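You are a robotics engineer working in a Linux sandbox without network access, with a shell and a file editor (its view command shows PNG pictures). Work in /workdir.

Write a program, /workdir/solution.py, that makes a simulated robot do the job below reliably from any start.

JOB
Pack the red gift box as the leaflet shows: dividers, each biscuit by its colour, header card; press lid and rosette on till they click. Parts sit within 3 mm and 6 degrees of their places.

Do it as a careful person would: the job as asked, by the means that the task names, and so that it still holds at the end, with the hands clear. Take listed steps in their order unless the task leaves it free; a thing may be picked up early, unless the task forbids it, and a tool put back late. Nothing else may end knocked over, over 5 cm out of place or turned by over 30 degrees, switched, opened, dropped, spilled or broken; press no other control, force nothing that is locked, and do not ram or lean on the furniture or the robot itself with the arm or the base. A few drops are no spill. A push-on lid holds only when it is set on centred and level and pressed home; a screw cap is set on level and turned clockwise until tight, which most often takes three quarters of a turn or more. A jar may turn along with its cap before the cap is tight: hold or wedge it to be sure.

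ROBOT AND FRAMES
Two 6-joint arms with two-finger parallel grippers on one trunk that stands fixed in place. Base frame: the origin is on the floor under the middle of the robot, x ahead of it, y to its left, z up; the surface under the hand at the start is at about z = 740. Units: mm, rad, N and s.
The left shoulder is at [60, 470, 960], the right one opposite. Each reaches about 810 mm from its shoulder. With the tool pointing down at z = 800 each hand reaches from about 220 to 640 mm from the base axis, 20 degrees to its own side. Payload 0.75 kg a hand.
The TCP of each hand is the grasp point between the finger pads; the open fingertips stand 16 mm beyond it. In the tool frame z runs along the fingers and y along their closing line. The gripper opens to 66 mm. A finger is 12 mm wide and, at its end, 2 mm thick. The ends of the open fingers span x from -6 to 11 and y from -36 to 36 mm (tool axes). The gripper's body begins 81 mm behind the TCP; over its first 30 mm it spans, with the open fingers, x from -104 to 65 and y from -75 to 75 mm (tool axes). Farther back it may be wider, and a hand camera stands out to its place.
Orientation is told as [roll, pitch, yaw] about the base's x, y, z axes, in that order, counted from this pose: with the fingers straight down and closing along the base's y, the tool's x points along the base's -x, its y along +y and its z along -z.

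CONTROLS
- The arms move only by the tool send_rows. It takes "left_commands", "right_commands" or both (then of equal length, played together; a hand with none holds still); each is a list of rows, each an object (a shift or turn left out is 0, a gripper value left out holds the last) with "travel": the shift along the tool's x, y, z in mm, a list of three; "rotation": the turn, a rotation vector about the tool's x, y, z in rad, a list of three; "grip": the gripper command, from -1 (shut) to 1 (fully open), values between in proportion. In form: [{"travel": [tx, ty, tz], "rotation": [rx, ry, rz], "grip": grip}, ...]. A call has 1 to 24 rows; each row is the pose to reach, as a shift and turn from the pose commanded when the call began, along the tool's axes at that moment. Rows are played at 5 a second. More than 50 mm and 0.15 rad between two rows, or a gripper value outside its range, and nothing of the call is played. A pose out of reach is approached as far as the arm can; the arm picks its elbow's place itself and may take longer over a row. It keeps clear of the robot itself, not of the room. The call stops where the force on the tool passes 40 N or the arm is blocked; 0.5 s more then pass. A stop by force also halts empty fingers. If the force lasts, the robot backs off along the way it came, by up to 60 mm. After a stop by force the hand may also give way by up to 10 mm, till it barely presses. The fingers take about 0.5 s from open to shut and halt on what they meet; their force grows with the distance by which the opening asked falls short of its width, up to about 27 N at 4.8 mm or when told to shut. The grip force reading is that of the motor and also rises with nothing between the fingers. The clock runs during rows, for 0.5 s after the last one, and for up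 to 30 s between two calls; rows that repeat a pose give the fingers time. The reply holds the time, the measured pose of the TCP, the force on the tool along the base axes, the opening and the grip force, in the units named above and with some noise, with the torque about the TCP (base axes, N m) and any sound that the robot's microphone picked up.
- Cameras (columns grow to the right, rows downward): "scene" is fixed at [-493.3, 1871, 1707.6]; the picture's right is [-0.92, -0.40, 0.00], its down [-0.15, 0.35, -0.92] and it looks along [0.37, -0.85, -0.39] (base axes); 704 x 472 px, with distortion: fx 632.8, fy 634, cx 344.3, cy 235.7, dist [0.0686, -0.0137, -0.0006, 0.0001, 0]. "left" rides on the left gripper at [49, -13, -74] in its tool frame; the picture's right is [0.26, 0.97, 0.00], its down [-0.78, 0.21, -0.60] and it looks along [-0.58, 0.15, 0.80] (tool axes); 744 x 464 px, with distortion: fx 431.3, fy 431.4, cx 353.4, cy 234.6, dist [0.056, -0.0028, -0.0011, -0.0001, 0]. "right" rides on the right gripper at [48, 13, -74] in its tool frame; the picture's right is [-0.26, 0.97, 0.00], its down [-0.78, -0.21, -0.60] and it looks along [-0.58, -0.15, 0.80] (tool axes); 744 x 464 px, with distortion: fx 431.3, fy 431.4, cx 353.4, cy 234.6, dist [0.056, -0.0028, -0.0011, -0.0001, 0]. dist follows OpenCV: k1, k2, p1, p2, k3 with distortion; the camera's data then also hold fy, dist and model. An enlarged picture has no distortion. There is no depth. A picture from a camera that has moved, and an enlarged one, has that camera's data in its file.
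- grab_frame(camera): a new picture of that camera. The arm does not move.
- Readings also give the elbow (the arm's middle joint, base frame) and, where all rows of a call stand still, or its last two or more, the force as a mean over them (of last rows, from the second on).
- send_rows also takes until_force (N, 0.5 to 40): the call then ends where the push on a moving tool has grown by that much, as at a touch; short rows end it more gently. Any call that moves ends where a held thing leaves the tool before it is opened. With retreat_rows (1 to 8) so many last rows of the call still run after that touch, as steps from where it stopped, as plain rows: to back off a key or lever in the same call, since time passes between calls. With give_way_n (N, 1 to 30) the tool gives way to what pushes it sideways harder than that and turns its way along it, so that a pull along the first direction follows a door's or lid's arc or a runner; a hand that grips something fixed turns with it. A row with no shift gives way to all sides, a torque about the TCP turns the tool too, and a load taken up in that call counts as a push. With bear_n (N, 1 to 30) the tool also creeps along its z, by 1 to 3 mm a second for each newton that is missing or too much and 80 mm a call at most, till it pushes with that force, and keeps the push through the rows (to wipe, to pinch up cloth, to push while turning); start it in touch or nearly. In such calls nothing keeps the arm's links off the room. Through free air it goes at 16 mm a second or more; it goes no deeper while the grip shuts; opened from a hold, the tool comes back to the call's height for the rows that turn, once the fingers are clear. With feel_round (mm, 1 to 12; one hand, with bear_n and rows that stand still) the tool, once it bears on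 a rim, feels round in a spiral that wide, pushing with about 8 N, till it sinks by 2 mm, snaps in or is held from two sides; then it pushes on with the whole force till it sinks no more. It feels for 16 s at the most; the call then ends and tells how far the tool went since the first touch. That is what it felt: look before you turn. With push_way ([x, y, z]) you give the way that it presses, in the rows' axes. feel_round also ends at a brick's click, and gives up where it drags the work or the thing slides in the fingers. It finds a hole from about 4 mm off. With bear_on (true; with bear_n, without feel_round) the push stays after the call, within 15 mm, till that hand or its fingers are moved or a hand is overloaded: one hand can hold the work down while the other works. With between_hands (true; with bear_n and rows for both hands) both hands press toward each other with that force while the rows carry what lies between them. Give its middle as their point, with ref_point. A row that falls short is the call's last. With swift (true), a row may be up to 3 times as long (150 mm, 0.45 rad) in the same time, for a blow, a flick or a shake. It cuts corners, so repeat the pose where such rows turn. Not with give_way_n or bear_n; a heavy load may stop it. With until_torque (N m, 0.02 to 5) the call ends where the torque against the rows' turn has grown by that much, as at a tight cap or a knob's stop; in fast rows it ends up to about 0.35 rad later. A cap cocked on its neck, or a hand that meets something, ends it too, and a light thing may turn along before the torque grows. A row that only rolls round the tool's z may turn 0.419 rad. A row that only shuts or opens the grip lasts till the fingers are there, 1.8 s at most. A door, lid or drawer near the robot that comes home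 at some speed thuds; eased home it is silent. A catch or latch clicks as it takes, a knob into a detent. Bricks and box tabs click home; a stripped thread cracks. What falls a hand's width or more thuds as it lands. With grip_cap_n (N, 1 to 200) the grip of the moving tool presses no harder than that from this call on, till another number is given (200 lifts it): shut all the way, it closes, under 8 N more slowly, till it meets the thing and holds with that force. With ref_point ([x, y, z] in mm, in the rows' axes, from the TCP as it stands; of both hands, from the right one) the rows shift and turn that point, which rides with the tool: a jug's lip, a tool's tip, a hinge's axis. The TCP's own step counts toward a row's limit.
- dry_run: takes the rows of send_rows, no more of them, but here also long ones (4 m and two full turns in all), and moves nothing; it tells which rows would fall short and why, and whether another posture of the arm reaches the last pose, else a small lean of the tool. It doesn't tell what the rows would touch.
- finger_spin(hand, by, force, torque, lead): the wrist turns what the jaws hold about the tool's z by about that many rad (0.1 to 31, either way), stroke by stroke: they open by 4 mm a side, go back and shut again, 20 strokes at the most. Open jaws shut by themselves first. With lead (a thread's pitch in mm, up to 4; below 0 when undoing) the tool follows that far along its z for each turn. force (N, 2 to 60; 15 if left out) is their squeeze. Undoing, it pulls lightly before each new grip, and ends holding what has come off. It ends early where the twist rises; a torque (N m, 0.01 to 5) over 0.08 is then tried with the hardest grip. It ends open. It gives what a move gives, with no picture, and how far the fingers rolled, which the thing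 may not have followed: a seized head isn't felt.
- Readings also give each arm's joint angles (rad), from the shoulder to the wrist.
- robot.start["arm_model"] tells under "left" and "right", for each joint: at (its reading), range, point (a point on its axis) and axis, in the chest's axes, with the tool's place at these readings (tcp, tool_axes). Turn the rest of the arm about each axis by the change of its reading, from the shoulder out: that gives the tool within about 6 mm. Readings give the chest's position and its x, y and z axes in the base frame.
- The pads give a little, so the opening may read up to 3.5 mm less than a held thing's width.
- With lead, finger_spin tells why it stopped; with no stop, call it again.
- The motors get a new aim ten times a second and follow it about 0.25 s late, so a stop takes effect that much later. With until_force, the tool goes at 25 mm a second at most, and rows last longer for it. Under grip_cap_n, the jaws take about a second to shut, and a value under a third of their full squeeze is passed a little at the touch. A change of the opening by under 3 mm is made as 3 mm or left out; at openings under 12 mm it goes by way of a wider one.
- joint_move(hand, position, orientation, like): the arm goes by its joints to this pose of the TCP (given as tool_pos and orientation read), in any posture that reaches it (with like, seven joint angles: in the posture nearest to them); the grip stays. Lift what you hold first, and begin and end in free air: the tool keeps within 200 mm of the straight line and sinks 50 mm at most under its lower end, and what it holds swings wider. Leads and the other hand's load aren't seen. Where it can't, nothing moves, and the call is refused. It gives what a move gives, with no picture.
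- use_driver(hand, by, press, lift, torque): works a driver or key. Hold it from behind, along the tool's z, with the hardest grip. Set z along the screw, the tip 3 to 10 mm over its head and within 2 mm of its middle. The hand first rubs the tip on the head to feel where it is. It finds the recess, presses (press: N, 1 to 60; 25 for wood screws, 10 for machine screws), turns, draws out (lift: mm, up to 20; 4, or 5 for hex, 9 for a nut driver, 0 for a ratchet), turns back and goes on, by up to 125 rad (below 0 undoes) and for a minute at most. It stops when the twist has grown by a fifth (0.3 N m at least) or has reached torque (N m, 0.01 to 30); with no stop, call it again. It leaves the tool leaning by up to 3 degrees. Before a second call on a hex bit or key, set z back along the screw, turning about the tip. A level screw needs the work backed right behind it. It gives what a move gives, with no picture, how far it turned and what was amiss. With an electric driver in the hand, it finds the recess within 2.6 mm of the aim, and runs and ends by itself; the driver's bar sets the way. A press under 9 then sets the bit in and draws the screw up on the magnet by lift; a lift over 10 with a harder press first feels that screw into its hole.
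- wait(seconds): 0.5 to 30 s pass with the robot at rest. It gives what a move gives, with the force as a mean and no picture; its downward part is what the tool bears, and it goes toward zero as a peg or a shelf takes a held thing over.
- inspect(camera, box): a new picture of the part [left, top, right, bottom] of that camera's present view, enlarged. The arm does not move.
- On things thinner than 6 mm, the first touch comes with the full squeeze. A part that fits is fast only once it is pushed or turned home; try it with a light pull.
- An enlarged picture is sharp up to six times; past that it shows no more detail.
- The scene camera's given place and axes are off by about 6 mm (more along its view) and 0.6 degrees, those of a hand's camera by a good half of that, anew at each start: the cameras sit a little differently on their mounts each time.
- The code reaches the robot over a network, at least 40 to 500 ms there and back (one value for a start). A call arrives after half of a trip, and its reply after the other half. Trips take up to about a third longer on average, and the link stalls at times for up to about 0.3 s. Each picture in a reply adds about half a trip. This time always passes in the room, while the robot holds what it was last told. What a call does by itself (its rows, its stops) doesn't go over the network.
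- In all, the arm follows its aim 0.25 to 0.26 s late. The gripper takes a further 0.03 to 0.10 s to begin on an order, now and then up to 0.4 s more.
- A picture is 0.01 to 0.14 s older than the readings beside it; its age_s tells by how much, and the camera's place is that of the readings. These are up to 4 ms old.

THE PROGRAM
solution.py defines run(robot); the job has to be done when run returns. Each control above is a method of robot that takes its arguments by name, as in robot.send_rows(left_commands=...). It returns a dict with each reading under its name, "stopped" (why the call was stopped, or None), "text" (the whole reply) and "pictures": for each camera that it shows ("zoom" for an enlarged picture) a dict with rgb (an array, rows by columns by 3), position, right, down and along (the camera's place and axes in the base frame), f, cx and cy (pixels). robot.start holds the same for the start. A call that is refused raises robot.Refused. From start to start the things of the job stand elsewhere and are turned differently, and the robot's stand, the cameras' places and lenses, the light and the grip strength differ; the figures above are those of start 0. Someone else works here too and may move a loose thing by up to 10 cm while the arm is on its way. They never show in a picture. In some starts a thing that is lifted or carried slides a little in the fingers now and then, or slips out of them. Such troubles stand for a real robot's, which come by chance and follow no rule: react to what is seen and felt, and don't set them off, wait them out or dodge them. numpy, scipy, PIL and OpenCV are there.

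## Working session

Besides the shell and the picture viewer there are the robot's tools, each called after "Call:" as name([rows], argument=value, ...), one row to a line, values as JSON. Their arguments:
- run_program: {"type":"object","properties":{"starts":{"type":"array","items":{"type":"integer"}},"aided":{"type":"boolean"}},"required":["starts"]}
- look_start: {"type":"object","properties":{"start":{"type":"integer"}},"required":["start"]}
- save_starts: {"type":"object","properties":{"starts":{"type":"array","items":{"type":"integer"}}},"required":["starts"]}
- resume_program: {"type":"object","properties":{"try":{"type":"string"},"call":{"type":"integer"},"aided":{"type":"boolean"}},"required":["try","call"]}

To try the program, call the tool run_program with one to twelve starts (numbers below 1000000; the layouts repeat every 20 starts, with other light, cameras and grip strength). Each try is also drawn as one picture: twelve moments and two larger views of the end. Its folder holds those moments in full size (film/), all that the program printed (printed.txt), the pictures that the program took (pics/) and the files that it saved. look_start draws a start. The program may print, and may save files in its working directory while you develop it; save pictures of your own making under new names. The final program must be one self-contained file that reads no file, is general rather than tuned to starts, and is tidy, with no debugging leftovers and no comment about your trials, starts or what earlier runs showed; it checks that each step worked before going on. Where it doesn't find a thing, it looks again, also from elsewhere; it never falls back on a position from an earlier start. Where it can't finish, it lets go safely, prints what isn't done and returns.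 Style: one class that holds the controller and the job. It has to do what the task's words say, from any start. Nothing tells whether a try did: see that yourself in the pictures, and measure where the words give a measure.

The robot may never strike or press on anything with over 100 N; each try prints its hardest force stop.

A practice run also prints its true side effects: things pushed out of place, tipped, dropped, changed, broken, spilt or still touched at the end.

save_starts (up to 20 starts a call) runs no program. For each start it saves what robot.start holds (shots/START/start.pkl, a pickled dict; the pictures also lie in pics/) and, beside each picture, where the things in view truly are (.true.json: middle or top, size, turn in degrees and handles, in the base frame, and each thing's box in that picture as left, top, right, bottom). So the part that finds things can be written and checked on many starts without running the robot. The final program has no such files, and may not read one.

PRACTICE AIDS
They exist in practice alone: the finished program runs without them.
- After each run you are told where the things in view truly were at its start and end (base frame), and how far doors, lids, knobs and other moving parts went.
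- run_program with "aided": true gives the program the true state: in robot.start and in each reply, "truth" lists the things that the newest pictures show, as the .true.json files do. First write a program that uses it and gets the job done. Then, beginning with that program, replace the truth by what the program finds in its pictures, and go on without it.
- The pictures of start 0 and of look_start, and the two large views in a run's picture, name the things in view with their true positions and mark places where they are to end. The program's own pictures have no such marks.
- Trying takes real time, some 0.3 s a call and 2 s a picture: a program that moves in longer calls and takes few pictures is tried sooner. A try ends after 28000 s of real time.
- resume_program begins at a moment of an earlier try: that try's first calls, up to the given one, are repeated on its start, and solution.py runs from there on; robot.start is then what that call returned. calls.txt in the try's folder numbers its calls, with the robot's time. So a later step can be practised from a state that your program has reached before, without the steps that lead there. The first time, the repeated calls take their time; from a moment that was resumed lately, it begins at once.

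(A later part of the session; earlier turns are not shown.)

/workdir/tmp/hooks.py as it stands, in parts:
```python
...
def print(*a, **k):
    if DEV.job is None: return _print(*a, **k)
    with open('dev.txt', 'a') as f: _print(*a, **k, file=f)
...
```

Call:
run_program(starts=[2036,2037,2038,2039,2040,2041,2042,2043,2044,2045,2046,2047], aided=false)

```text
start 2036: the program ran to its end; ended at 1594 s after 805 calls; force stops 0; side effects: none; picture: runs/072_start2036/film.png
truly, at the start (base frame, mm): long divider middle [364.0, -300.0, 762.0], turned -90.0 degrees; long divider middle [396.0, -300.0, 762.0], turned -90.0 degrees; short divider middle [268.0, -300.0, 762.0], turned -90.0 degrees; short divider middle [300.0, -300.0, 762.0], turned -90.0 degrees; short divider middle [332.0, -300.0, 762.0], turned -90.0 degrees; iced biscuit middle [412.0, 308.0, 752.0], turned -126.0 degrees; iced biscuit middle [374.0, 165.0, 752.0], turned -31.0 degrees; iced biscuit middle [359.0, 229.0, 752.0], turned -14.0 degrees; iced biscuit middle [332.0, 362.0, 752.0], turned 47.0 degrees; iced biscuit middle [427.0, 245.0, 752.0], turned 39.0 degrees; iced biscuit middle [398.0, 373.0, 752.0], turned 176.0 degrees; iced biscuit middle [347.0, 294.0, 752.0], turned -33.0 degrees; iced biscuit middle [490.0, 257.0, 752.0], turned -80.0 degrees; iced biscuit middle [478.0, 320.0, 752.0], turned 140.0 degrees; iced biscuit middle [437.0, 175.0, 752.0], turned -101.0 degrees; iced biscuit middle [503.0, 189.0, 752.0], turned -108.0 degrees
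truly, at the end (base frame, mm): long divider middle [467.0, -56.0, 758.0], turned -90.0 degrees; long divider middle [419.0, -56.0, 758.0], turned -90.0 degrees; short divider middle [443.0, -104.0, 758.0], turned 180.0 degrees; short divider middle [443.0, -8.0, 758.0], turned -180.0 degrees; short divider middle [443.0, -56.0, 758.0], turned 180.0 degrees; iced biscuit middle [394.0, 16.0, 752.0], turned -144.0 degrees; iced biscuit middle [443.0, 16.0, 752.0], turned -31.0 degrees; iced biscuit middle [491.0, 17.0, 752.0], turned -30.0 degrees; iced biscuit middle [394.0, -128.0, 752.0], turned 8.0 degrees; iced biscuit middle [395.0, -31.0, 752.0], turned 25.0 degrees; iced biscuit middle [442.0, -31.0, 752.0], turned 147.0 degrees; iced biscuit middle [490.0, -31.0, 752.0], turned -150.0 degrees; iced biscuit middle [442.0, -127.0, 752.0], turned -109.0 degrees; iced biscuit middle [393.0, -80.0, 752.0], turned 110.0 degrees; iced biscuit middle [442.0, -80.0, 752.0], turned -121.0 degrees; iced biscuit middle [491.0, -80.0, 752.0], turned -122.0 degrees
The box is packed.

start 2037: the program ran to its end; ended at 1735 s after 816 calls; force stops 0; side effects: none; picture: runs/072_start2037/film.png
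truly, at the start (base frame, mm): long divider middle [364.0, -400.0, 762.0], turned -90.0 degrees; long divider middle [396.0, -400.0, 762.0], turned -90.0 degrees; short divider middle [268.0, -400.0, 762.0], turned -90.0 degrees; short divider middle [300.0, -400.0, 762.0], turned -90.0 degrees; short divider middle [332.0, -400.0, 762.0], turned -90.0 degrees; iced biscuit middle [411.0, 185.0, 752.0], turned -139.0 degrees; iced biscuit middle [343.0, 53.0, 752.0], turned -44.0 degrees; iced biscuit middle [342.0, 119.0, 752.0], turned -27.0 degrees; iced biscuit middle [345.0, 255.0, 752.0], turned 35.0 degrees; iced biscuit middle [412.0, 120.0, 752.0], turned 26.0 degrees; iced biscuit middle [412.0, 251.0, 752.0], turned 163.0 degrees; iced biscuit middle [344.0, 185.0, 752.0], turned -46.0 degrees; iced biscuit middle [476.0, 118.0, 752.0], turned -92.0 degrees; iced biscuit middle [479.0, 182.0, 752.0], turned 127.0 degrees; iced biscuit middle [407.0, 50.0, 752.0], turned -113.0 degrees; iced biscuit middle [475.0, 49.0, 752.0], turned -121.0 degrees
truly, at the end (base frame, mm): long divider middle [465.0, -155.0, 758.0], turned -90.0 degrees; long divider middle [417.0, -155.0, 758.0], turned -90.0 degrees; short divider middle [441.0, -203.0, 758.0], turned 180.0 degrees; short divider middle [441.0, -107.0, 758.0], turned 180.0 degrees; short divider middle [441.0, -155.0, 758.0], turned 180.0 degrees; iced biscuit middle [490.0, -179.0, 752.0], turned -109.0 degrees; iced biscuit middle [392.0, -130.0, 752.0], turned -59.0 degrees; iced biscuit middle [393.0, -179.0, 752.0], turned -41.0 degrees; iced biscuit middle [441.0, -179.0, 752.0], turned 64.0 degrees; iced biscuit middle [488.0, -227.0, 752.0], turned 57.0 degrees; iced biscuit middle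 [442.0, -131.0, 752.0], turned 179.0 degrees; iced biscuit middle [490.0, -130.0, 752.0], turned -15.0 degrees; iced biscuit middle [393.0, -82.0, 752.0], turned -92.0 degrees; iced biscuit middle [489.0, -83.0, 752.0], turned 37.0 degrees; iced biscuit middle [393.0, -227.0, 752.0], turned -127.0 degrees; iced biscuit middle [440.0, -227.0, 752.0], turned -121.0 degrees
The box is packed.

start 2038: the program ran to its end; ended at 1844 s after 916 calls; force stops 0; side effects: none; picture: runs/072_start2038/film.png
truly, at the start (base frame, mm): long divider middle [464.0, -250.0, 762.0], turned -90.0 degrees; long divider middle [496.0, -250.0, 762.0], turned -90.0 degrees; short divider middle [368.0, -250.0, 762.0], turned -90.0 degrees; short divider middle [400.0, -250.0, 762.0], turned -90.0 degrees; short divider middle [432.0, -250.0, 762.0], turned -90.0 degrees; iced biscuit middle [483.0, 343.0, 752.0], turned -128.0 degrees; iced biscuit middle [441.0, 201.0, 752.0], turned -33.0 degrees; iced biscuit middle [428.0, 266.0, 752.0], turned -16.0 degrees; iced biscuit middle [405.0, 400.0, 752.0], turned 45.0 degrees; iced biscuit middle [496.0, 279.0, 752.0], turned 37.0 degrees; iced biscuit middle [471.0, 408.0, 752.0], turned 174.0 degrees; iced biscuit middle [417.0, 331.0, 752.0], turned -35.0 degrees; iced biscuit middle [559.0, 289.0, 752.0], turned -82.0 degrees; iced biscuit middle [550.0, 353.0, 752.0], turned 138.0 degrees; iced biscuit middle [504.0, 209.0, 752.0], turned -103.0 degrees; iced biscuit middle [570.0, 221.0, 752.0], turned -110.0 degrees
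truly, at the end (base frame, mm): long divider middle [519.0, -5.0, 758.0], turned -90.0 degrees; long divider middle [567.0, -5.0, 758.0], turned -90.0 degrees; short divider middle [543.0, 43.0, 758.0], turned -179.0 degrees; short divider middle [543.0, -53.0, 758.0], turned -180.0 degrees; short divider middle [543.0, -5.0, 758.0], turned -180.0 degrees; iced biscuit middle [495.0, 67.0, 752.0], turned -158.0 degrees; iced biscuit middle [542.0, 66.0, 752.0], turned -32.0 degrees; iced biscuit middle [544.0, 20.0, 752.0], turned 38.0 degrees; iced biscuit middle [590.0, 20.0, 752.0], turned 136.0 degrees; iced biscuit middle [496.0, 19.0, 752.0], turned 22.0 degrees; iced biscuit middle [591.0, 66.0, 752.0], turned -142.0 degrees; iced biscuit middle [543.0, -28.0, 752.0], turned 59.0 degrees; iced biscuit middle [543.0, -76.0, 752.0], turned -22.0 degrees; iced biscuit middle [495.0, -29.0, 752.0], turned 108.0 degrees; iced biscuit middle [495.0, -78.0, 752.0], turned -58.0 degrees; iced biscuit middle [590.0, -28.0, 752.0], turned -64.0 degrees
The box is packed.

start 2039: the program ran to its end; ended at 1930 s after 993 calls; force stops 0; side effects: none; picture: runs/072_start2039/film.png
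truly, at the start (base frame, mm): long divider middle [414.0, -250.0, 762.0], turned -90.0 degrees; long divider middle [446.0, -250.0, 762.0], turned -90.0 degrees; short divider middle [318.0, -250.0, 762.0], turned -90.0 degrees; short divider middle [350.0, -250.0, 762.0], turned -90.0 degrees; short divider middle [382.0, -250.0, 762.0], turned -90.0 degrees; iced biscuit middle [426.0, 349.0, 752.0], turned -113.0 degrees; iced biscuit middle [421.0, 201.0, 752.0], turned -18.0 degrees; iced biscuit middle [392.0, 261.0, 752.0], turned -1.0 degrees; iced biscuit middle [336.0, 385.0, 752.0], turned 60.0 degrees; iced biscuit middle [455.0, 291.0, 752.0], turned 52.0 degrees; iced biscuit middle [398.0, 409.0, 752.0], turned -171.0 degrees; iced biscuit middle [366.0, 321.0, 752.0], turned -20.0 degrees; iced biscuit middle [513.0, 316.0, 752.0], turned -67.0 degrees; iced biscuit middle [489.0, 376.0, 752.0], turned 152.0 degrees; iced biscuit middle [480.0, 225.0, 752.0], turned -88.0 degrees; iced biscuit middle [542.0, 254.0, 752.0], turned -96.0 degrees
truly, at the end (base frame, mm): long divider middle [518.0, -4.0, 758.0], turned -90.0 degrees; long divider middle [470.0, -4.0, 758.0], turned -90.0 degrees; short divider middle [493.0, 44.0, 758.0], turned -180.0 degrees; short divider middle [494.0, -3.0, 758.0], turned -180.0 degrees; short divider middle [494.0, -52.0, 758.0], turned 180.0 degrees; iced biscuit middle [446.0, 68.0, 752.0], turned -144.0 degrees; iced biscuit middle [543.0, -75.0, 752.0], turned -49.0 degrees; iced biscuit middle [446.0, -29.0, 752.0], turned -20.0 degrees; iced biscuit middle [541.0, 20.0, 752.0], turned 151.0 degrees; iced biscuit middle [494.0, 68.0, 752.0], turned 36.0 degrees; iced biscuit middle [542.0, 68.0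, 752.0], turned 174.0 degrees; iced biscuit middle [493.0, -27.0, 752.0], turned 63.0 degrees; iced biscuit middle [541.0, -28.0, 752.0], turned -6.0 degrees; iced biscuit middle [494.0, 20.0, 752.0], turned 122.0 degrees; iced biscuit middle [445.0, -76.0, 752.0], turned -103.0 degrees; iced biscuit middle [492.0, -76.0, 752.0], turned -51.0 degrees
The box is packed.

start 2040: the program ran to its end; ended at 1522 s after 776 calls; force stops 0; side effects: none; picture: runs/072_start2040/film.png
truly, at the start (base frame, mm): long divider middle [364.0, -300.0, 762.0], turned -90.0 degrees; long divider middle [396.0, -300.0, 762.0], turned -90.0 degrees; short divider middle [268.0, -300.0, 762.0], turned -90.0 degrees; short divider middle [300.0, -300.0, 762.0], turned -90.0 degrees; short divider middle [332.0, -300.0, 762.0], turned -90.0 degrees; iced biscuit middle [391.0, 292.0, 752.0], turned -143.0 degrees; iced biscuit middle [314.0, 166.0, 752.0], turned -48.0 degrees; iced biscuit middle [318.0, 232.0, 752.0], turned -31.0 degrees; iced biscuit middle [331.0, 367.0, 752.0], turned 30.0 degrees; iced biscuit middle [387.0, 227.0, 752.0], turned 22.0 degrees; iced biscuit middle [397.0, 358.0, 752.0], turned 159.0 degrees; iced biscuit middle [325.0, 298.0, 752.0], turned -50.0 degrees; iced biscuit middle [451.0, 220.0, 752.0], turned -97.0 degrees; iced biscuit middle [459.0, 284.0, 752.0], turned 123.0 degrees; iced biscuit middle [377.0, 158.0, 752.0], turned -117.0 degrees; iced biscuit middle [445.0, 152.0, 752.0], turned -125.0 degrees
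truly, at the end (base frame, mm): long divider middle [466.0, -54.0, 758.0], turned -90.0 degrees; long divider middle [417.0, -55.0, 758.0], turned -90.0 degrees; short divider middle [442.0, -102.0, 758.0], turned -180.0 degrees; short divider middle [442.0, -55.0, 758.0], turned -180.0 degrees; short divider middle [442.0, -7.0, 758.0], turned 180.0 degrees; iced biscuit middle [394.0, 17.0, 752.0], turned -158.0 degrees; iced biscuit middle [441.0, 17.0, 752.0], turned -48.0 degrees; iced biscuit middle [441.0, -31.0, 752.0], turned -30.0 degrees; iced biscuit middle [393.0, -126.0, 752.0], turned -15.0 degrees; iced biscuit middle [490.0, -127.0, 752.0], turned -8.0 degrees; iced biscuit middle [490.0, 18.0, 752.0], turned 129.0 degrees; iced biscuit middle [488.0, -30.0, 752.0], turned 55.0 degrees; iced biscuit middle [441.0, -126.0, 752.0], turned -127.0 degrees; iced biscuit middle [393.0, -80.0, 752.0], turned 93.0 degrees; iced biscuit middle [442.0, -79.0, 752.0], turned -133.0 degrees; iced biscuit middle [490.0, -78.0, 752.0], turned -140.0 degrees
The box is packed.

start 2041: the program ran to its end; ended at 1978 s after 987 calls; force stops 0; side effects: none; picture: runs/072_start2041/film.png
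truly, at the start (base frame, mm): long divider middle [364.0, -350.0, 762.0], turned -90.0 degrees; long divider middle [396.0, -350.0, 762.0], turned -90.0 degrees; short divider middle [268.0, -350.0, 762.0], turned -90.0 degrees; short divider middle [300.0, -350.0, 762.0], turned -90.0 degrees; short divider middle [332.0, -350.0, 762.0], turned -90.0 degrees; iced biscuit middle [411.0, 250.0, 752.0], turned -120.0 degrees; iced biscuit middle [390.0, 104.0, 752.0], turned -25.0 degrees; iced biscuit middle [368.0, 166.0, 752.0], turned -8.0 degrees; iced biscuit middle [326.0, 295.0, 752.0], turned 54.0 degrees; iced biscuit middle [433.0, 189.0, 752.0], turned 45.0 degrees; iced biscuit middle [390.0, 313.0, 752.0], turned -178.0 degrees; iced biscuit middle [348.0, 229.0, 752.0], turned -27.0 degrees; iced biscuit middle [494.0, 208.0, 752.0], turned -73.0 degrees; iced biscuit middle [476.0, 270.0, 752.0], turned 146.0 degrees; iced biscuit middle [451.0, 121.0, 752.0], turned -94.0 degrees; iced biscuit middle [516.0, 143.0, 752.0], turned -102.0 degrees
truly, at the end (base frame, mm): long divider middle [466.0, -105.0, 758.0], turned -90.0 degrees; long divider middle [418.0, -105.0, 758.0], turned -90.0 degrees; short divider middle [442.0, -153.0, 758.0], turned 180.0 degrees; short divider middle [442.0, -57.0, 758.0], turned 180.0 degrees; short divider middle [442.0, -105.0, 758.0], turned 180.0 degrees; iced biscuit middle [395.0, -33.0, 752.0], turned -135.0 degrees; iced biscuit middle [394.0, -81.0, 752.0], turned -26.0 degrees; iced biscuit middle [490.0, -32.0, 752.0], turned 6.0 degrees; iced biscuit middle [395.0, -177.0, 752.0], turned -22.0 degrees; iced biscuit middle [442.0, -33.0, 752.0], turned 40.0 degrees; iced biscuit middle [395.0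, -128.0, 752.0], turned 121.0 degrees; iced biscuit middle [442.0, -129.0, 752.0], turned -89.0 degrees; iced biscuit middle [443.0, -177.0, 752.0], turned -133.0 degrees; iced biscuit middle [441.0, -80.0, 752.0], turned 131.0 degrees; iced biscuit middle [490.0, -81.0, 752.0], turned -110.0 degrees; iced biscuit middle [491.0, -129.0, 752.0], turned -132.0 degrees
Trouble: the right arm met something on its way
Trouble: the lid is not between the fingers
The box is packed.

start 2042: the program ran to its end; ended at 1344 s after 740 calls; force stops 0; side effects: none; picture: runs/072_start2042/film.png
truly, at the start (base frame, mm): long divider middle [364.0, -200.0, 762.0], turned -90.0 degrees; long divider middle [396.0, -200.0, 762.0], turned -90.0 degrees; short divider middle [268.0, -200.0, 762.0], turned -90.0 degrees; short divider middle [300.0, -200.0, 762.0], turned -90.0 degrees; short divider middle [332.0, -200.0, 762.0], turned -90.0 degrees; iced biscuit middle [372.0, 402.0, 752.0], turned -127.0 degrees; iced biscuit middle [331.0, 259.0, 752.0], turned -32.0 degrees; iced biscuit middle [317.0, 324.0, 752.0], turned -16.0 degrees; iced biscuit middle [293.0, 458.0, 752.0], turned 46.0 degrees; iced biscuit middle [386.0, 338.0, 752.0], turned 37.0 degrees; iced biscuit middle [360.0, 467.0, 752.0], turned 174.0 degrees; iced biscuit middle [307.0, 389.0, 752.0], turned -34.0 degrees; iced biscuit middle [449.0, 349.0, 752.0], turned -81.0 degrees; iced biscuit middle [439.0, 412.0, 752.0], turned 138.0 degrees; iced biscuit middle [394.0, 268.0, 752.0], turned -102.0 degrees; iced biscuit middle [461.0, 281.0, 752.0], turned -110.0 degrees
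truly, at the end (base frame, mm): long divider middle [416.0, 43.0, 758.0], turned -90.0 degrees; long divider middle [464.0, 43.0, 758.0], turned -90.0 degrees; short divider middle [440.0, -5.0, 758.0], turned 180.0 degrees; short divider middle [440.0, 92.0, 758.0], turned 0.0 degrees; short divider middle [440.0, 44.0, 758.0], turned -180.0 degrees; iced biscuit middle [393.0, 115.0, 752.0], turned -148.0 degrees; iced biscuit middle [392.0, 67.0, 752.0], turned -48.0 degrees; iced biscuit middle [441.0, 116.0, 752.0], turned 29.0 degrees; iced biscuit middle [440.0, 66.0, 752.0], turned 130.0 degrees; iced biscuit middle [487.0, 68.0, 752.0], turned -63.0 degrees; iced biscuit middle [441.0, -29.0, 752.0], turned -112.0 degrees; iced biscuit middle [489.0, 116.0, 752.0], turned 108.0 degrees; iced biscuit middle [392.0, -29.0, 752.0], turned -117.0 degrees; iced biscuit middle [488.0, 21.0, 752.0], turned -120.0 degrees; iced biscuit middle [489.0, -28.0, 752.0], turned 144.0 degrees; header card middle [529.0, 44.0, 779.0], turned -90.0 degrees
The box is packed.

start 2043: the program ran to its end; ended at 1901 s after 832 calls; force stops 0; side effects: none; picture: runs/072_start2043/film.png
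truly, at the start (base frame, mm): long divider middle [364.0, -350.0, 762.0], turned -90.0 degrees; long divider middle [396.0, -350.0, 762.0], turned -90.0 degrees; short divider middle [268.0, -350.0, 762.0], turned -90.0 degrees; short divider middle [300.0, -350.0, 762.0], turned -90.0 degrees; short divider middle [332.0, -350.0, 762.0], turned -90.0 degrees; iced biscuit middle [381.0, 205.0, 752.0], turned -128.0 degrees; iced biscuit middle [339.0, 63.0, 752.0], turned -33.0 degrees; iced biscuit middle [326.0, 128.0, 752.0], turned -16.0 degrees; iced biscuit middle [303.0, 262.0, 752.0], turned 46.0 degrees; iced biscuit middle [394.0, 142.0, 752.0], turned 37.0 degrees; iced biscuit middle [369.0, 270.0, 752.0], turned 174.0 degrees; iced biscuit middle [316.0, 193.0, 752.0], turned -35.0 degrees; iced biscuit middle [457.0, 152.0, 752.0], turned -82.0 degrees; iced biscuit middle [448.0, 216.0, 752.0], turned 138.0 degrees; iced biscuit middle [403.0, 72.0, 752.0], turned -102.0 degrees; iced biscuit middle [469.0, 84.0, 752.0], turned -110.0 degrees
truly, at the end (base frame, mm): long divider middle [465.0, -103.0, 758.0], turned -90.0 degrees; long divider middle [417.0, -103.0, 758.0], turned -90.0 degrees; short divider middle [441.0, -151.0, 758.0], turned 180.0 degrees; short divider middle [442.0, -55.0, 758.0], turned 180.0 degrees; short divider middle [442.0, -103.0, 758.0], turned 180.0 degrees; iced biscuit middle [393.0, -31.0, 752.0], turned -127.0 degrees; iced biscuit middle [393.0, -79.0, 752.0], turned -48.0 degrees; iced biscuit middle [392.0, -127.0, 752.0], turned -30.0 degrees; iced biscuit middle [442.0, -127.0, 752.0], turned 30.0 degrees; iced biscuit middle [490.0, -176.0, 752.0], turned 21.0 degrees; iced biscuit middle [490.0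, -30.0, 752.0], turned 69.0 degrees; iced biscuit middle [490.0, -79.0, 752.0], turned -64.0 degrees; iced biscuit middle [441.0, -174.0, 752.0], turned -96.0 degrees; iced biscuit middle [442.0, -78.0, 752.0], turned 138.0 degrees; iced biscuit middle [393.0, -176.0, 752.0], turned -118.0 degrees; iced biscuit middle [489.0, -127.0, 752.0], turned -125.0 degrees
The box is packed.

start 2044: the program ran to its end; ended at 1795 s after 831 calls; force stops 0; side effects: none; picture: runs/072_start2044/film.png
truly, at the start (base frame, mm): long divider middle [364.0, -300.0, 762.0], turned -90.0 degrees; long divider middle [396.0, -300.0, 762.0], turned -90.0 degrees; short divider middle [268.0, -300.0, 762.0], turned -90.0 degrees; short divider middle [300.0, -300.0, 762.0], turned -90.0 degrees; short divider middle [332.0, -300.0, 762.0], turned -90.0 degrees; iced biscuit middle [353.0, 272.0, 752.0], turned -130.0 degrees; iced biscuit middle [306.0, 132.0, 752.0], turned -35.0 degrees; iced biscuit middle [295.0, 197.0, 752.0], turned -18.0 degrees; iced biscuit middle [277.0, 332.0, 752.0], turned 43.0 degrees; iced biscuit middle [364.0, 208.0, 752.0], turned 35.0 degrees; iced biscuit middle [344.0, 337.0, 752.0], turned 172.0 degrees; iced biscuit middle [287.0, 263.0, 752.0], turned -37.0 degrees; iced biscuit middle [427.0, 215.0, 752.0], turned -84.0 degrees; iced biscuit middle [420.0, 280.0, 752.0], turned 136.0 degrees; iced biscuit middle [369.0, 138.0, 752.0], turned -105.0 degrees; iced biscuit middle [436.0, 147.0, 752.0], turned -112.0 degrees
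truly, at the end (base frame, mm): long divider middle [466.0, -55.0, 758.0], turned -90.0 degrees; long divider middle [417.0, -55.0, 758.0], turned -90.0 degrees; short divider middle [441.0, -103.0, 758.0], turned -180.0 degrees; short divider middle [442.0, -55.0, 758.0], turned -180.0 degrees; short divider middle [441.0, -7.0, 758.0], turned -180.0 degrees; iced biscuit middle [394.0, 17.0, 752.0], turned -146.0 degrees; iced biscuit middle [490.0, -127.0, 752.0], turned -65.0 degrees; iced biscuit middle [442.0, -31.0, 752.0], turned -32.0 degrees; iced biscuit middle [393.0, -128.0, 752.0], turned -60.0 degrees; iced biscuit middle [394.0, -33.0, 752.0], turned 35.0 degrees; iced biscuit middle [488.0, 18.0, 752.0], turned -180.0 degrees; iced biscuit middle [489.0, -31.0, 752.0], turned 63.0 degrees; iced biscuit middle [443.0, -127.0, 752.0], turned 171.0 degrees; iced biscuit middle [394.0, -80.0, 752.0], turned 120.0 degrees; iced biscuit middle [442.0, -79.0, 752.0], turned -120.0 degrees; iced biscuit middle [490.0, -79.0, 752.0], turned 157.0 degrees
The box is packed.

start 2045: the program ran to its end; ended at 2012 s after 993 calls; force stops 0; side effects: none; picture: runs/072_start2045/film.png
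truly, at the start (base frame, mm): long divider middle [364.0, -350.0, 762.0], turned -90.0 degrees; long divider middle [396.0, -350.0, 762.0], turned -90.0 degrees; short divider middle [268.0, -350.0, 762.0], turned -90.0 degrees; short divider middle [300.0, -350.0, 762.0], turned -90.0 degrees; short divider middle [332.0, -350.0, 762.0], turned -90.0 degrees; iced biscuit middle [404.0, 256.0, 752.0], turned -142.0 degrees; iced biscuit middle [329.0, 129.0, 752.0], turned -47.0 degrees; iced biscuit middle [332.0, 194.0, 752.0], turned -30.0 degrees; iced biscuit middle [342.0, 330.0, 752.0], turned 31.0 degrees; iced biscuit middle [401.0, 191.0, 752.0], turned 23.0 degrees; iced biscuit middle [408.0, 322.0, 752.0], turned 160.0 degrees; iced biscuit middle [338.0, 260.0, 752.0], turned -49.0 degrees; iced biscuit middle [465.0, 186.0, 752.0], turned -96.0 degrees; iced biscuit middle [472.0, 250.0, 752.0], turned 124.0 degrees; iced biscuit middle [392.0, 121.0, 752.0], turned -116.0 degrees; iced biscuit middle [460.0, 117.0, 752.0], turned -124.0 degrees
truly, at the end (base frame, mm): long divider middle [465.0, -107.0, 758.0], turned -90.0 degrees; long divider middle [417.0, -107.0, 758.0], turned -90.0 degrees; short divider middle [441.0, -155.0, 758.0], turned 180.0 degrees; short divider middle [441.0, -58.0, 758.0], turned 180.0 degrees; short divider middle [441.0, -106.0, 758.0], turned 180.0 degrees; iced biscuit middle [393.0, -33.0, 752.0], turned -156.0 degrees; iced biscuit middle [394.0, -81.0, 752.0], turned -60.0 degrees; iced biscuit middle [490.0, -33.0, 752.0], turned -120.0 degrees; iced biscuit middle [393.0, -179.0, 752.0], turned -4.0 degrees; iced biscuit middle [490.0, -179.0, 752.0], turned -24.0 degrees; iced biscuit middle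 [393.0, -131.0, 752.0], turned 92.0 degrees; iced biscuit middle [489.0, -83.0, 752.0], turned -78.0 degrees; iced biscuit middle [442.0, -179.0, 752.0], turned -140.0 degrees; iced biscuit middle [441.0, -83.0, 752.0], turned 94.0 degrees; iced biscuit middle [440.0, -131.0, 752.0], turned 139.0 degrees; iced biscuit middle [489.0, -130.0, 752.0], turned -143.0 degrees
The box is packed.

start 2046: the program ran to its end; ended at 1960 s after 865 calls; force stops 0; side effects: none; picture: runs/072_start2046/film.png
truly, at the start (base frame, mm): long divider middle [464.0, -300.0, 762.0], turned -90.0 degrees; long divider middle [496.0, -300.0, 762.0], turned -90.0 degrees; short divider middle [368.0, -300.0, 762.0], turned -90.0 degrees; short divider middle [400.0, -300.0, 762.0], turned -90.0 degrees; short divider middle [432.0, -300.0, 762.0], turned -90.0 degrees; iced biscuit middle [472.0, 256.0, 752.0], turned -147.0 degrees; iced biscuit middle [386.0, 135.0, 752.0], turned -52.0 degrees; iced biscuit middle [394.0, 200.0, 752.0], turned -35.0 degrees; iced biscuit middle [416.0, 335.0, 752.0], turned 27.0 degrees; iced biscuit middle [463.0, 191.0, 752.0], turned 18.0 degrees; iced biscuit middle [482.0, 321.0, 752.0], turned 155.0 degrees; iced biscuit middle [406.0, 266.0, 752.0], turned -54.0 degrees; iced biscuit middle [526.0, 180.0, 752.0], turned -101.0 degrees; iced biscuit middle [538.0, 244.0, 752.0], turned 119.0 degrees; iced biscuit middle [448.0, 122.0, 752.0], turned -121.0 degrees; iced biscuit middle [515.0, 112.0, 752.0], turned -129.0 degrees
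truly, at the end (base frame, mm): long divider middle [517.0, -57.0, 758.0], turned -90.0 degrees; long divider middle [565.0, -57.0, 758.0], turned -90.0 degrees; short divider middle [541.0, -56.0, 758.0], turned 180.0 degrees; short divider middle [541.0, -105.0, 758.0], turned -180.0 degrees; short divider middle [541.0, -8.0, 758.0], turned 0.0 degrees; iced biscuit middle [492.0, 17.0, 752.0], turned -154.0 degrees; iced biscuit middle [588.0, -129.0, 752.0], turned -66.0 degrees; iced biscuit middle [493.0, -81.0, 752.0], turned -60.0 degrees; iced biscuit middle [493.0, -129.0, 752.0], turned -3.0 degrees; iced biscuit middle [541.0, 15.0, 752.0], turned 0.0 degrees; iced biscuit middle [590.0, 17.0, 752.0], turned -130.0 degrees; iced biscuit middle [541.0, -80.0, 752.0], turned -69.0 degrees; iced biscuit middle [541.0, -127.0, 752.0], turned -117.0 degrees; iced biscuit middle [541.0, -33.0, 752.0], turned 164.0 degrees; iced biscuit middle [589.0, -33.0, 752.0], turned -121.0 degrees; iced biscuit middle [589.0, -79.0, 752.0], turned -119.0 degrees
The box is packed.

start 2047: the program ran to its end; ended at 1913 s after 965 calls; force stops 0; side effects: none; picture: runs/072_start2047/film.png
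truly, at the start (base frame, mm): long divider middle [414.0, -250.0, 762.0], turned -90.0 degrees; long divider middle [446.0, -250.0, 762.0], turned -90.0 degrees; short divider middle [318.0, -250.0, 762.0], turned -90.0 degrees; short divider middle [350.0, -250.0, 762.0], turned -90.0 degrees; short divider middle [382.0, -250.0, 762.0], turned -90.0 degrees; iced biscuit middle [501.0, 345.0, 752.0], turned -136.0 degrees; iced biscuit middle [440.0, 210.0, 752.0], turned -41.0 degrees; iced biscuit middle [436.0, 276.0, 752.0], turned -24.0 degrees; iced biscuit middle [431.0, 412.0, 752.0], turned 38.0 degrees; iced biscuit middle [506.0, 280.0, 752.0], turned 29.0 degrees; iced biscuit middle [498.0, 411.0, 752.0], turned 166.0 degrees; iced biscuit middle [435.0, 342.0, 752.0], turned -43.0 degrees; iced biscuit middle [569.0, 281.0, 752.0], turned -89.0 degrees; iced biscuit middle [569.0, 346.0, 752.0], turned 130.0 degrees; iced biscuit middle [504.0, 210.0, 752.0], turned -110.0 degrees; iced biscuit middle [572.0, 213.0, 752.0], turned -118.0 degrees
truly, at the end (base frame, mm): long divider middle [469.0, -5.0, 758.0], turned -90.0 degrees; long divider middle [517.0, -5.0, 758.0], turned -90.0 degrees; short divider middle [493.0, 43.0, 758.0], turned -180.0 degrees; short divider middle [493.0, -53.0, 758.0], turned -180.0 degrees; short divider middle [493.0, -4.0, 758.0], turned -180.0 degrees; iced biscuit middle [446.0, 66.0, 752.0], turned -165.0 degrees; iced biscuit middle [446.0, 18.0, 752.0], turned -56.0 degrees; iced biscuit middle [446.0, -30.0, 752.0], turned -38.0 degrees; iced biscuit middle [541.0, 20.0, 752.0], turned 98.0 degrees; iced biscuit middle [493.0, 67.0, 752.0], turned 15.0 degrees; iced biscuit middle [493.0, 19.0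, 752.0], turned 122.0 degrees; iced biscuit middle [494.0, -29.0, 752.0], turned 33.0 degrees; iced biscuit middle [542.0, -28.0, 752.0], turned -180.0 degrees; iced biscuit middle [541.0, 67.0, 752.0], turned 101.0 degrees; iced biscuit middle [445.0, -76.0, 752.0], turned -123.0 degrees; iced biscuit middle [493.0, -76.0, 752.0], turned -148.0 degrees
Trouble: the card does not go in
The box is packed.
```

```bash
cd /workdir; cat > tmp/chk2.py <<'EOF'
import numpy as np
D={
2036:("467,-56 419,-56 443,-104 443,-8 443,-56","394,16 443,16 491,17 394,-128 395,-31 442,-31 490,-31 442,-127 393,-80 442,-80 491,-80"),
2037:("465,-155 417,-155 441,-203 441,-107 441,-155","490,-179 392,-130 393,-179 441,-179 488,-227 442,-131 490,-130 393,-82 489,-83 393,-227 440,-227"),
2038:("519,-5 567,-5 543,43 543,-53 543,-5","495,67 542,66 544,20 590,20 496,19 591,66 543,-28 543,-76 495,-29 495,-78 590,-28"),
2039:("518,-4 470,-4 493,44 494,-3 494,-52","446,68 543,-75 446,-29 541,20 494,68 542,68 493,-27 541,-28 494,20 445,-76 492,-76"),
2040:("466,-54 417,-55 442,-102 442,-55 442,-7","394,17 441,17 441,-31 393,-126 490,-127 490,18 488,-30 441,-126 393,-80 442,-79 490,-78"),
2041:("466,-105 418,-105 442,-153 442,-57 442,-105","395,-33 394,-81 490,-32 395,-177 442,-33 395,-128 442,-129 443,-177 441,-80 490,-81 491,-129"),
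2042:("416,43 464,43 440,-5 440,92 440,44","393,115 392,67 441,116 440,66 487,68 441,-29 489,116 392,-29 488,21 489,-28"),
2043:("465,-103 417,-103 441,-151 442,-55 442,-103","393,-31 393,-79 392,-127 442,-127 490,-176 490,-30 490,-79 441,-174 442,-78 393,-176 489,-127"),
2044:("466,-55 417,-55 441,-103 442,-55 441,-7","394,17 490,-127 442,-31 393,-128 394,-33 488,18 489,-31 443,-127 394,-80 442,-79 490,-79"),
2045:("465,-107 417,-107 441,-155 441,-58 441,-106","393,-33 394,-81 490,-33 393,-179 490,-179 393,-131 489,-83 442,-179 441,-83 440,-131 489,-130"),
2046:("517,-57 565,-57 541,-56 541,-105 541,-8","492,17 588,-129 493,-81 493,-129 541,15 590,17 541,-80 541,-127 541,-33 589,-33 589,-79"),
2047:("469,-5 517,-5 493,43 493,-53 493,-4","446,66 446,18 446,-30 541,20 493,67 493,19 494,-29 542,-28 541,67 445,-76 493,-76")}
P=lambda s:np.array([[float(v) for v in p.split(',')] for p in s.split()])
cells=np.array([(x,y) for x in(-48,0,48) for y in(-72,-24,24,72)])
for s,(d,b) in D.items():
    c=P(d).mean(0); q=P(b)-c; e=np.linalg.norm(q[:,None]-cells,axis=2)
    print(s,len(q),'distinct',len(set(e.argmin(1))),'max %.1f'%e.min(1).max())
EOF
python tmp/chk2.py; cat tmp/ends.py; for s in 2041 2047; do cat runs/072_start$s/printed.txt | cut -c1-200; done; for s in $(seq 2036 2047); do echo -n "$s clicks: "; grep -c -i click runs/072_start$s/calls.txt; done; head -3 runs/072_start2036/calls.txt | cut -c1-200
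```

```text
2036 11 distinct 11 max 2.0
2037 11 distinct 11 max 1.4
2038 11 distinct 11 max 1.4
2039 11 distinct 11 max 1.8
2040 11 distinct 11 max 1.9
2041 11 distinct 11 max 1.4
2042 10 distinct 10 max 1.6
2043 11 distinct 11 max 1.4
2044 11 distinct 11 max 2.1
2045 11 distinct 11 max 1.9
2046 11 distinct 11 max 1.9
2047 11 distinct 11 max 1.6
import sys,glob,cv2,numpy as np
ims=[]
for d in sorted(glob.glob('runs/%s*'%sys.argv[1])):
    P=sorted(p for p in glob.glob(d+'/pics/*') if p.endswith(('.png','.jpg')))
    for p in P[-int(sys.argv[2]):]:
        im=cv2.resize(cv2.imread(p)[::-1,::-1],(400,250)); cv2.putText(im,d[-4:],(4,18),0,0.6,(0,255,255),2); ims.append(im)
while len(ims)%4: ims.append(0*ims[0])
cv2.imwrite('tmp/a.jpg',np.vstack([np.hstack(ims[i:i+4]) for i in range(0,len(ims),4)]),[1,88])
Trouble: the right arm met something on its way
Trouble: the lid is not between the fingers
The box is packed.
Trouble: the card does not go in
The box is packed.
2036 clicks: 0
2037 clicks: 0
2038 clicks: 0
2039 clicks: 0
2040 clicks: 0
2041 clicks: 0
2042 clicks: 0
2043 clicks: 0
2044 clicks: 0
2045 clicks: 0
2046 clicks: 0
2047 clicks: 0
1 1.0 s joint_move
2 1.9 s joint_move
3 4.6 s send_rows
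```

```bash
cd /workdir; cat > tmp/ends2.py <<'EOF'
import sys,glob,cv2,os,re,numpy as np
ims=[]
for d in sorted(glob.glob('runs/%s*'%sys.argv[1])):
    P=sorted((p for p in glob.glob(d+'/pics/*') if p.endswith(('.png','.jpg'))),key=lambda p:int(re.match(r'\d+',os.path.basename(p)).group()))
    for p in P[-int(sys.argv[2]):]:
        im=cv2.resize(cv2.imread(p)[::-1,::-1],(480,300)); cv2.putText(im,d[-4:],(4,18),0,0.6,(0,255,255),2); ims.append(im)
while len(ims)%4: ims.append(0*ims[0])
cv2.imwrite('tmp/a.jpg',np.vstack([np.hstack(ims[i:i+4]) for i in range(0,len(ims),4)]),[1,88])
EOF
python tmp/ends2.py 072 2; sed -n '/def press_on/,/^    # ----/p' src/job3.py | head -70
```

```text
    def press_on(self, arm, place):
        """Sets the lid or the rosette on and presses it home; the rosette, which slides in a grip, on its top."""
        thing, kind, clicks = arm.held, arm.held.kind, self.clicks
        self.go(arm, self.goal(arm, place, HOVER))
        self.observe(arm, kind, self.box() @ place)
        self.slide(arm, self.goal(arm, place, kind.entry + 10))
        for _ in range(5):
            self.line_up(arm, place)
            sunk = all(self.sinks(arm, place, stage) for stage in kind.stages)
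            if sunk and kind is LID and self.clicks == clicks:
                self.press(arm, self.tool(arm))
            if self.clicks > clicks or sunk and kind is ROSETTE:
                break
            self.withdraw(arm, kind.entry + 10)
            self.loosen_box()
        else:
            raise RuntimeError(f"the {kind.name} does not go on")
        self.release(arm, kind.parting)
        self.leave(arm, thing, place)
        for _ in range(3):
            if self.clicks == clicks:
                arm, tool = self.touch(thing, carry(self.box() @ place, (kind.half[2] + 2) * Z))
                tool = tool @ pose(-FINGER_CORNER * (tool[2, 0] < -0.1))
                self.slide(arm, tool, 2.0, free=False)
                self.press(arm, shifted(tool, -2 * Z))
                self.leave(arm, thing, place)
        if self.clicks == clicks:
            raise RuntimeError(f"the {kind.name} does not click home")
        thing.pose, self.focus = place, None
```

View /workdir/tmp/a.jpg

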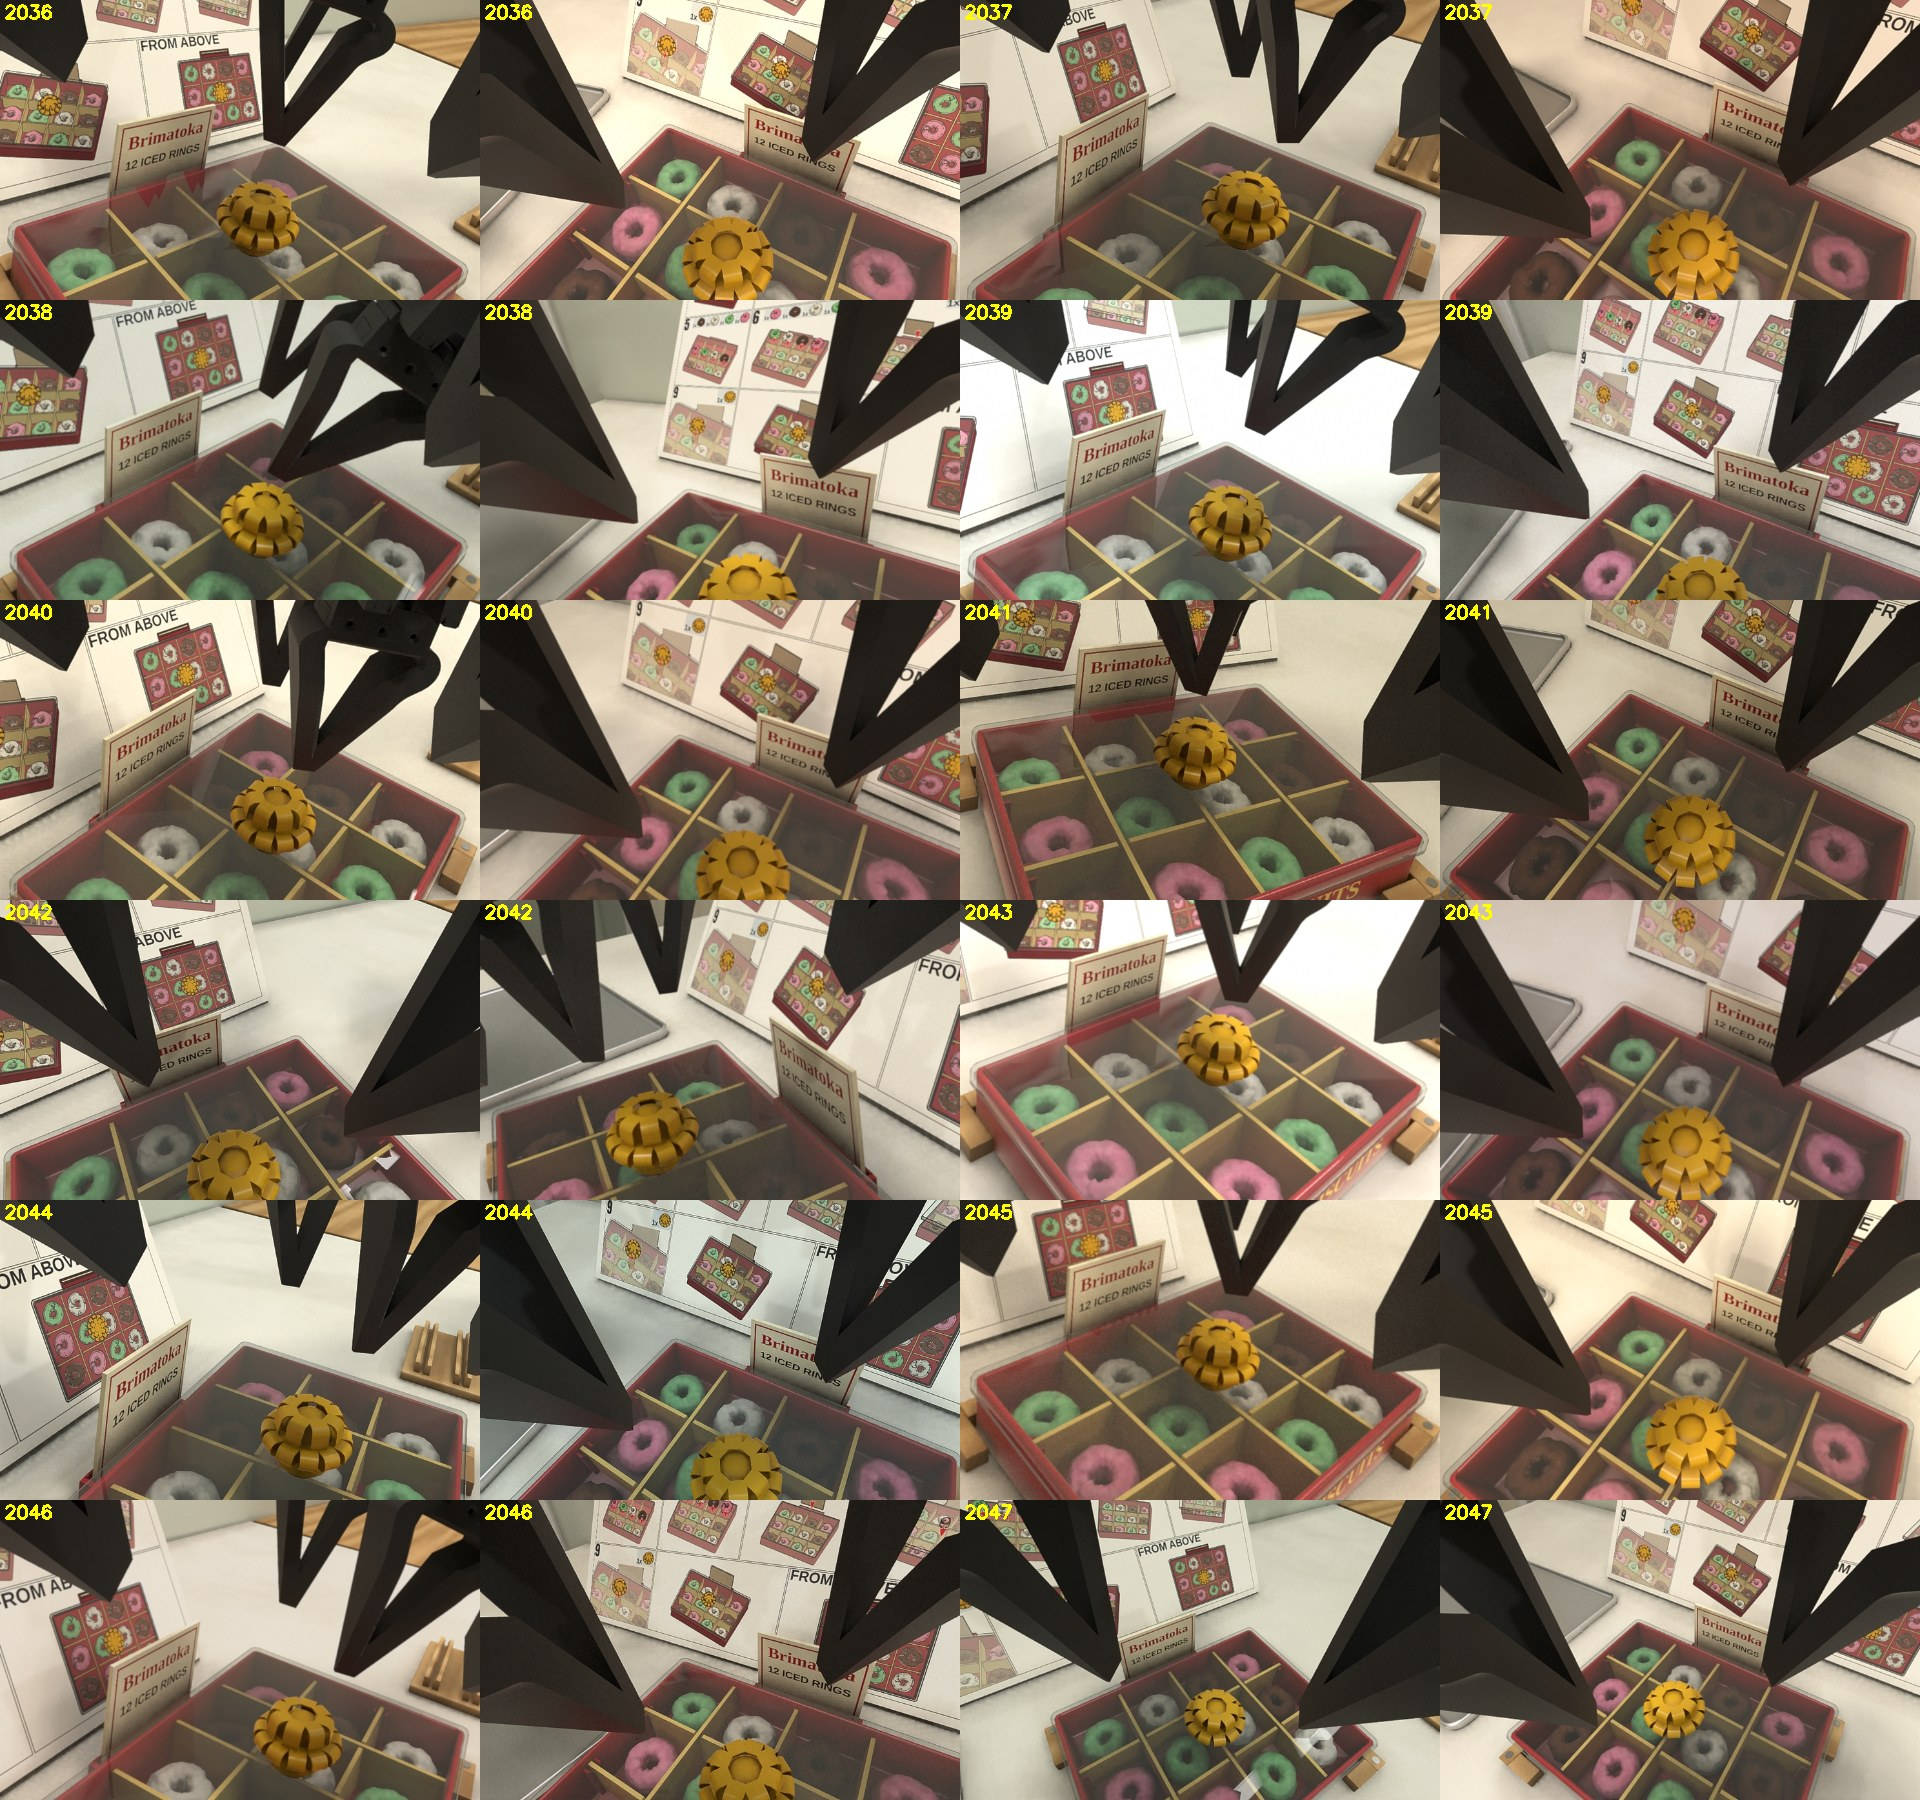

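```bash
cd /workdir; cat > tmp/last.py <<'EOF'
import sys,glob,cv2,os,re,numpy as np
def pics(d): return sorted((p for p in glob.glob(d+'/pics/*') if p.endswith(('.png','.jpg'))),key=lambda p:int(re.match(r'\d+',os.path.basename(p)).group()))
def sheet(items,name,w=480,h=300,n=4):
    ims=[]
    for p,t in items:
        im=cv2.resize(cv2.imread(p)[::-1,::-1],(w,h)); cv2.putText(im,t,(4,18),0,0.6,(0,255,255),2); ims.append(im)
    while len(ims)%n: ims.append(0*ims[0])
    cv2.imwrite(name,np.vstack([np.hstack(ims[i:i+n]) for i in range(0,len(ims),n)]),[1,85])
P=pics('runs/072_start2041'); sheet([(p,os.path.basename(p)[:-4]) for p in P[-30:-6]],'tmp/a.jpg',400,250)
# for each run, the late pictures that show most icing
items=[]
for d in sorted(glob.glob('runs/072*')):
    P=pics(d)[-70:-10]; S={}
    for p in P:
        hsv=cv2.cvtColor(cv2.imread(p),cv2.COLOR_BGR2HSV); g=((hsv[...,0]>45)&(hsv[...,0]<85)&(hsv[...,1]>60)&(hsv[...,2]>60)).astype(np.uint8); k=((hsv[...,0]>155)&(hsv[...,0]<177)&(hsv[...,1]>60)&(hsv[...,1]<150)&(hsv[...,2]>130)).astype(np.uint8)
        n=sum(min(3,int((cv2.connectedComponentsWithStats(cv2.morphologyEx(m,cv2.MORPH_OPEN,np.ones((5,5))))[2][1:,4]>250).sum())) for m in(g,k)); S[p]=n+1e-3*P.index(p)
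    p=max(S,key=S.get); items.append((p,d[-4:]+' '+os.path.basename(p)[:-4]))
sheet(items,'tmp/b.jpg',620,387,3)
EOF
python tmp/last.py
```

```text
(no output)
```

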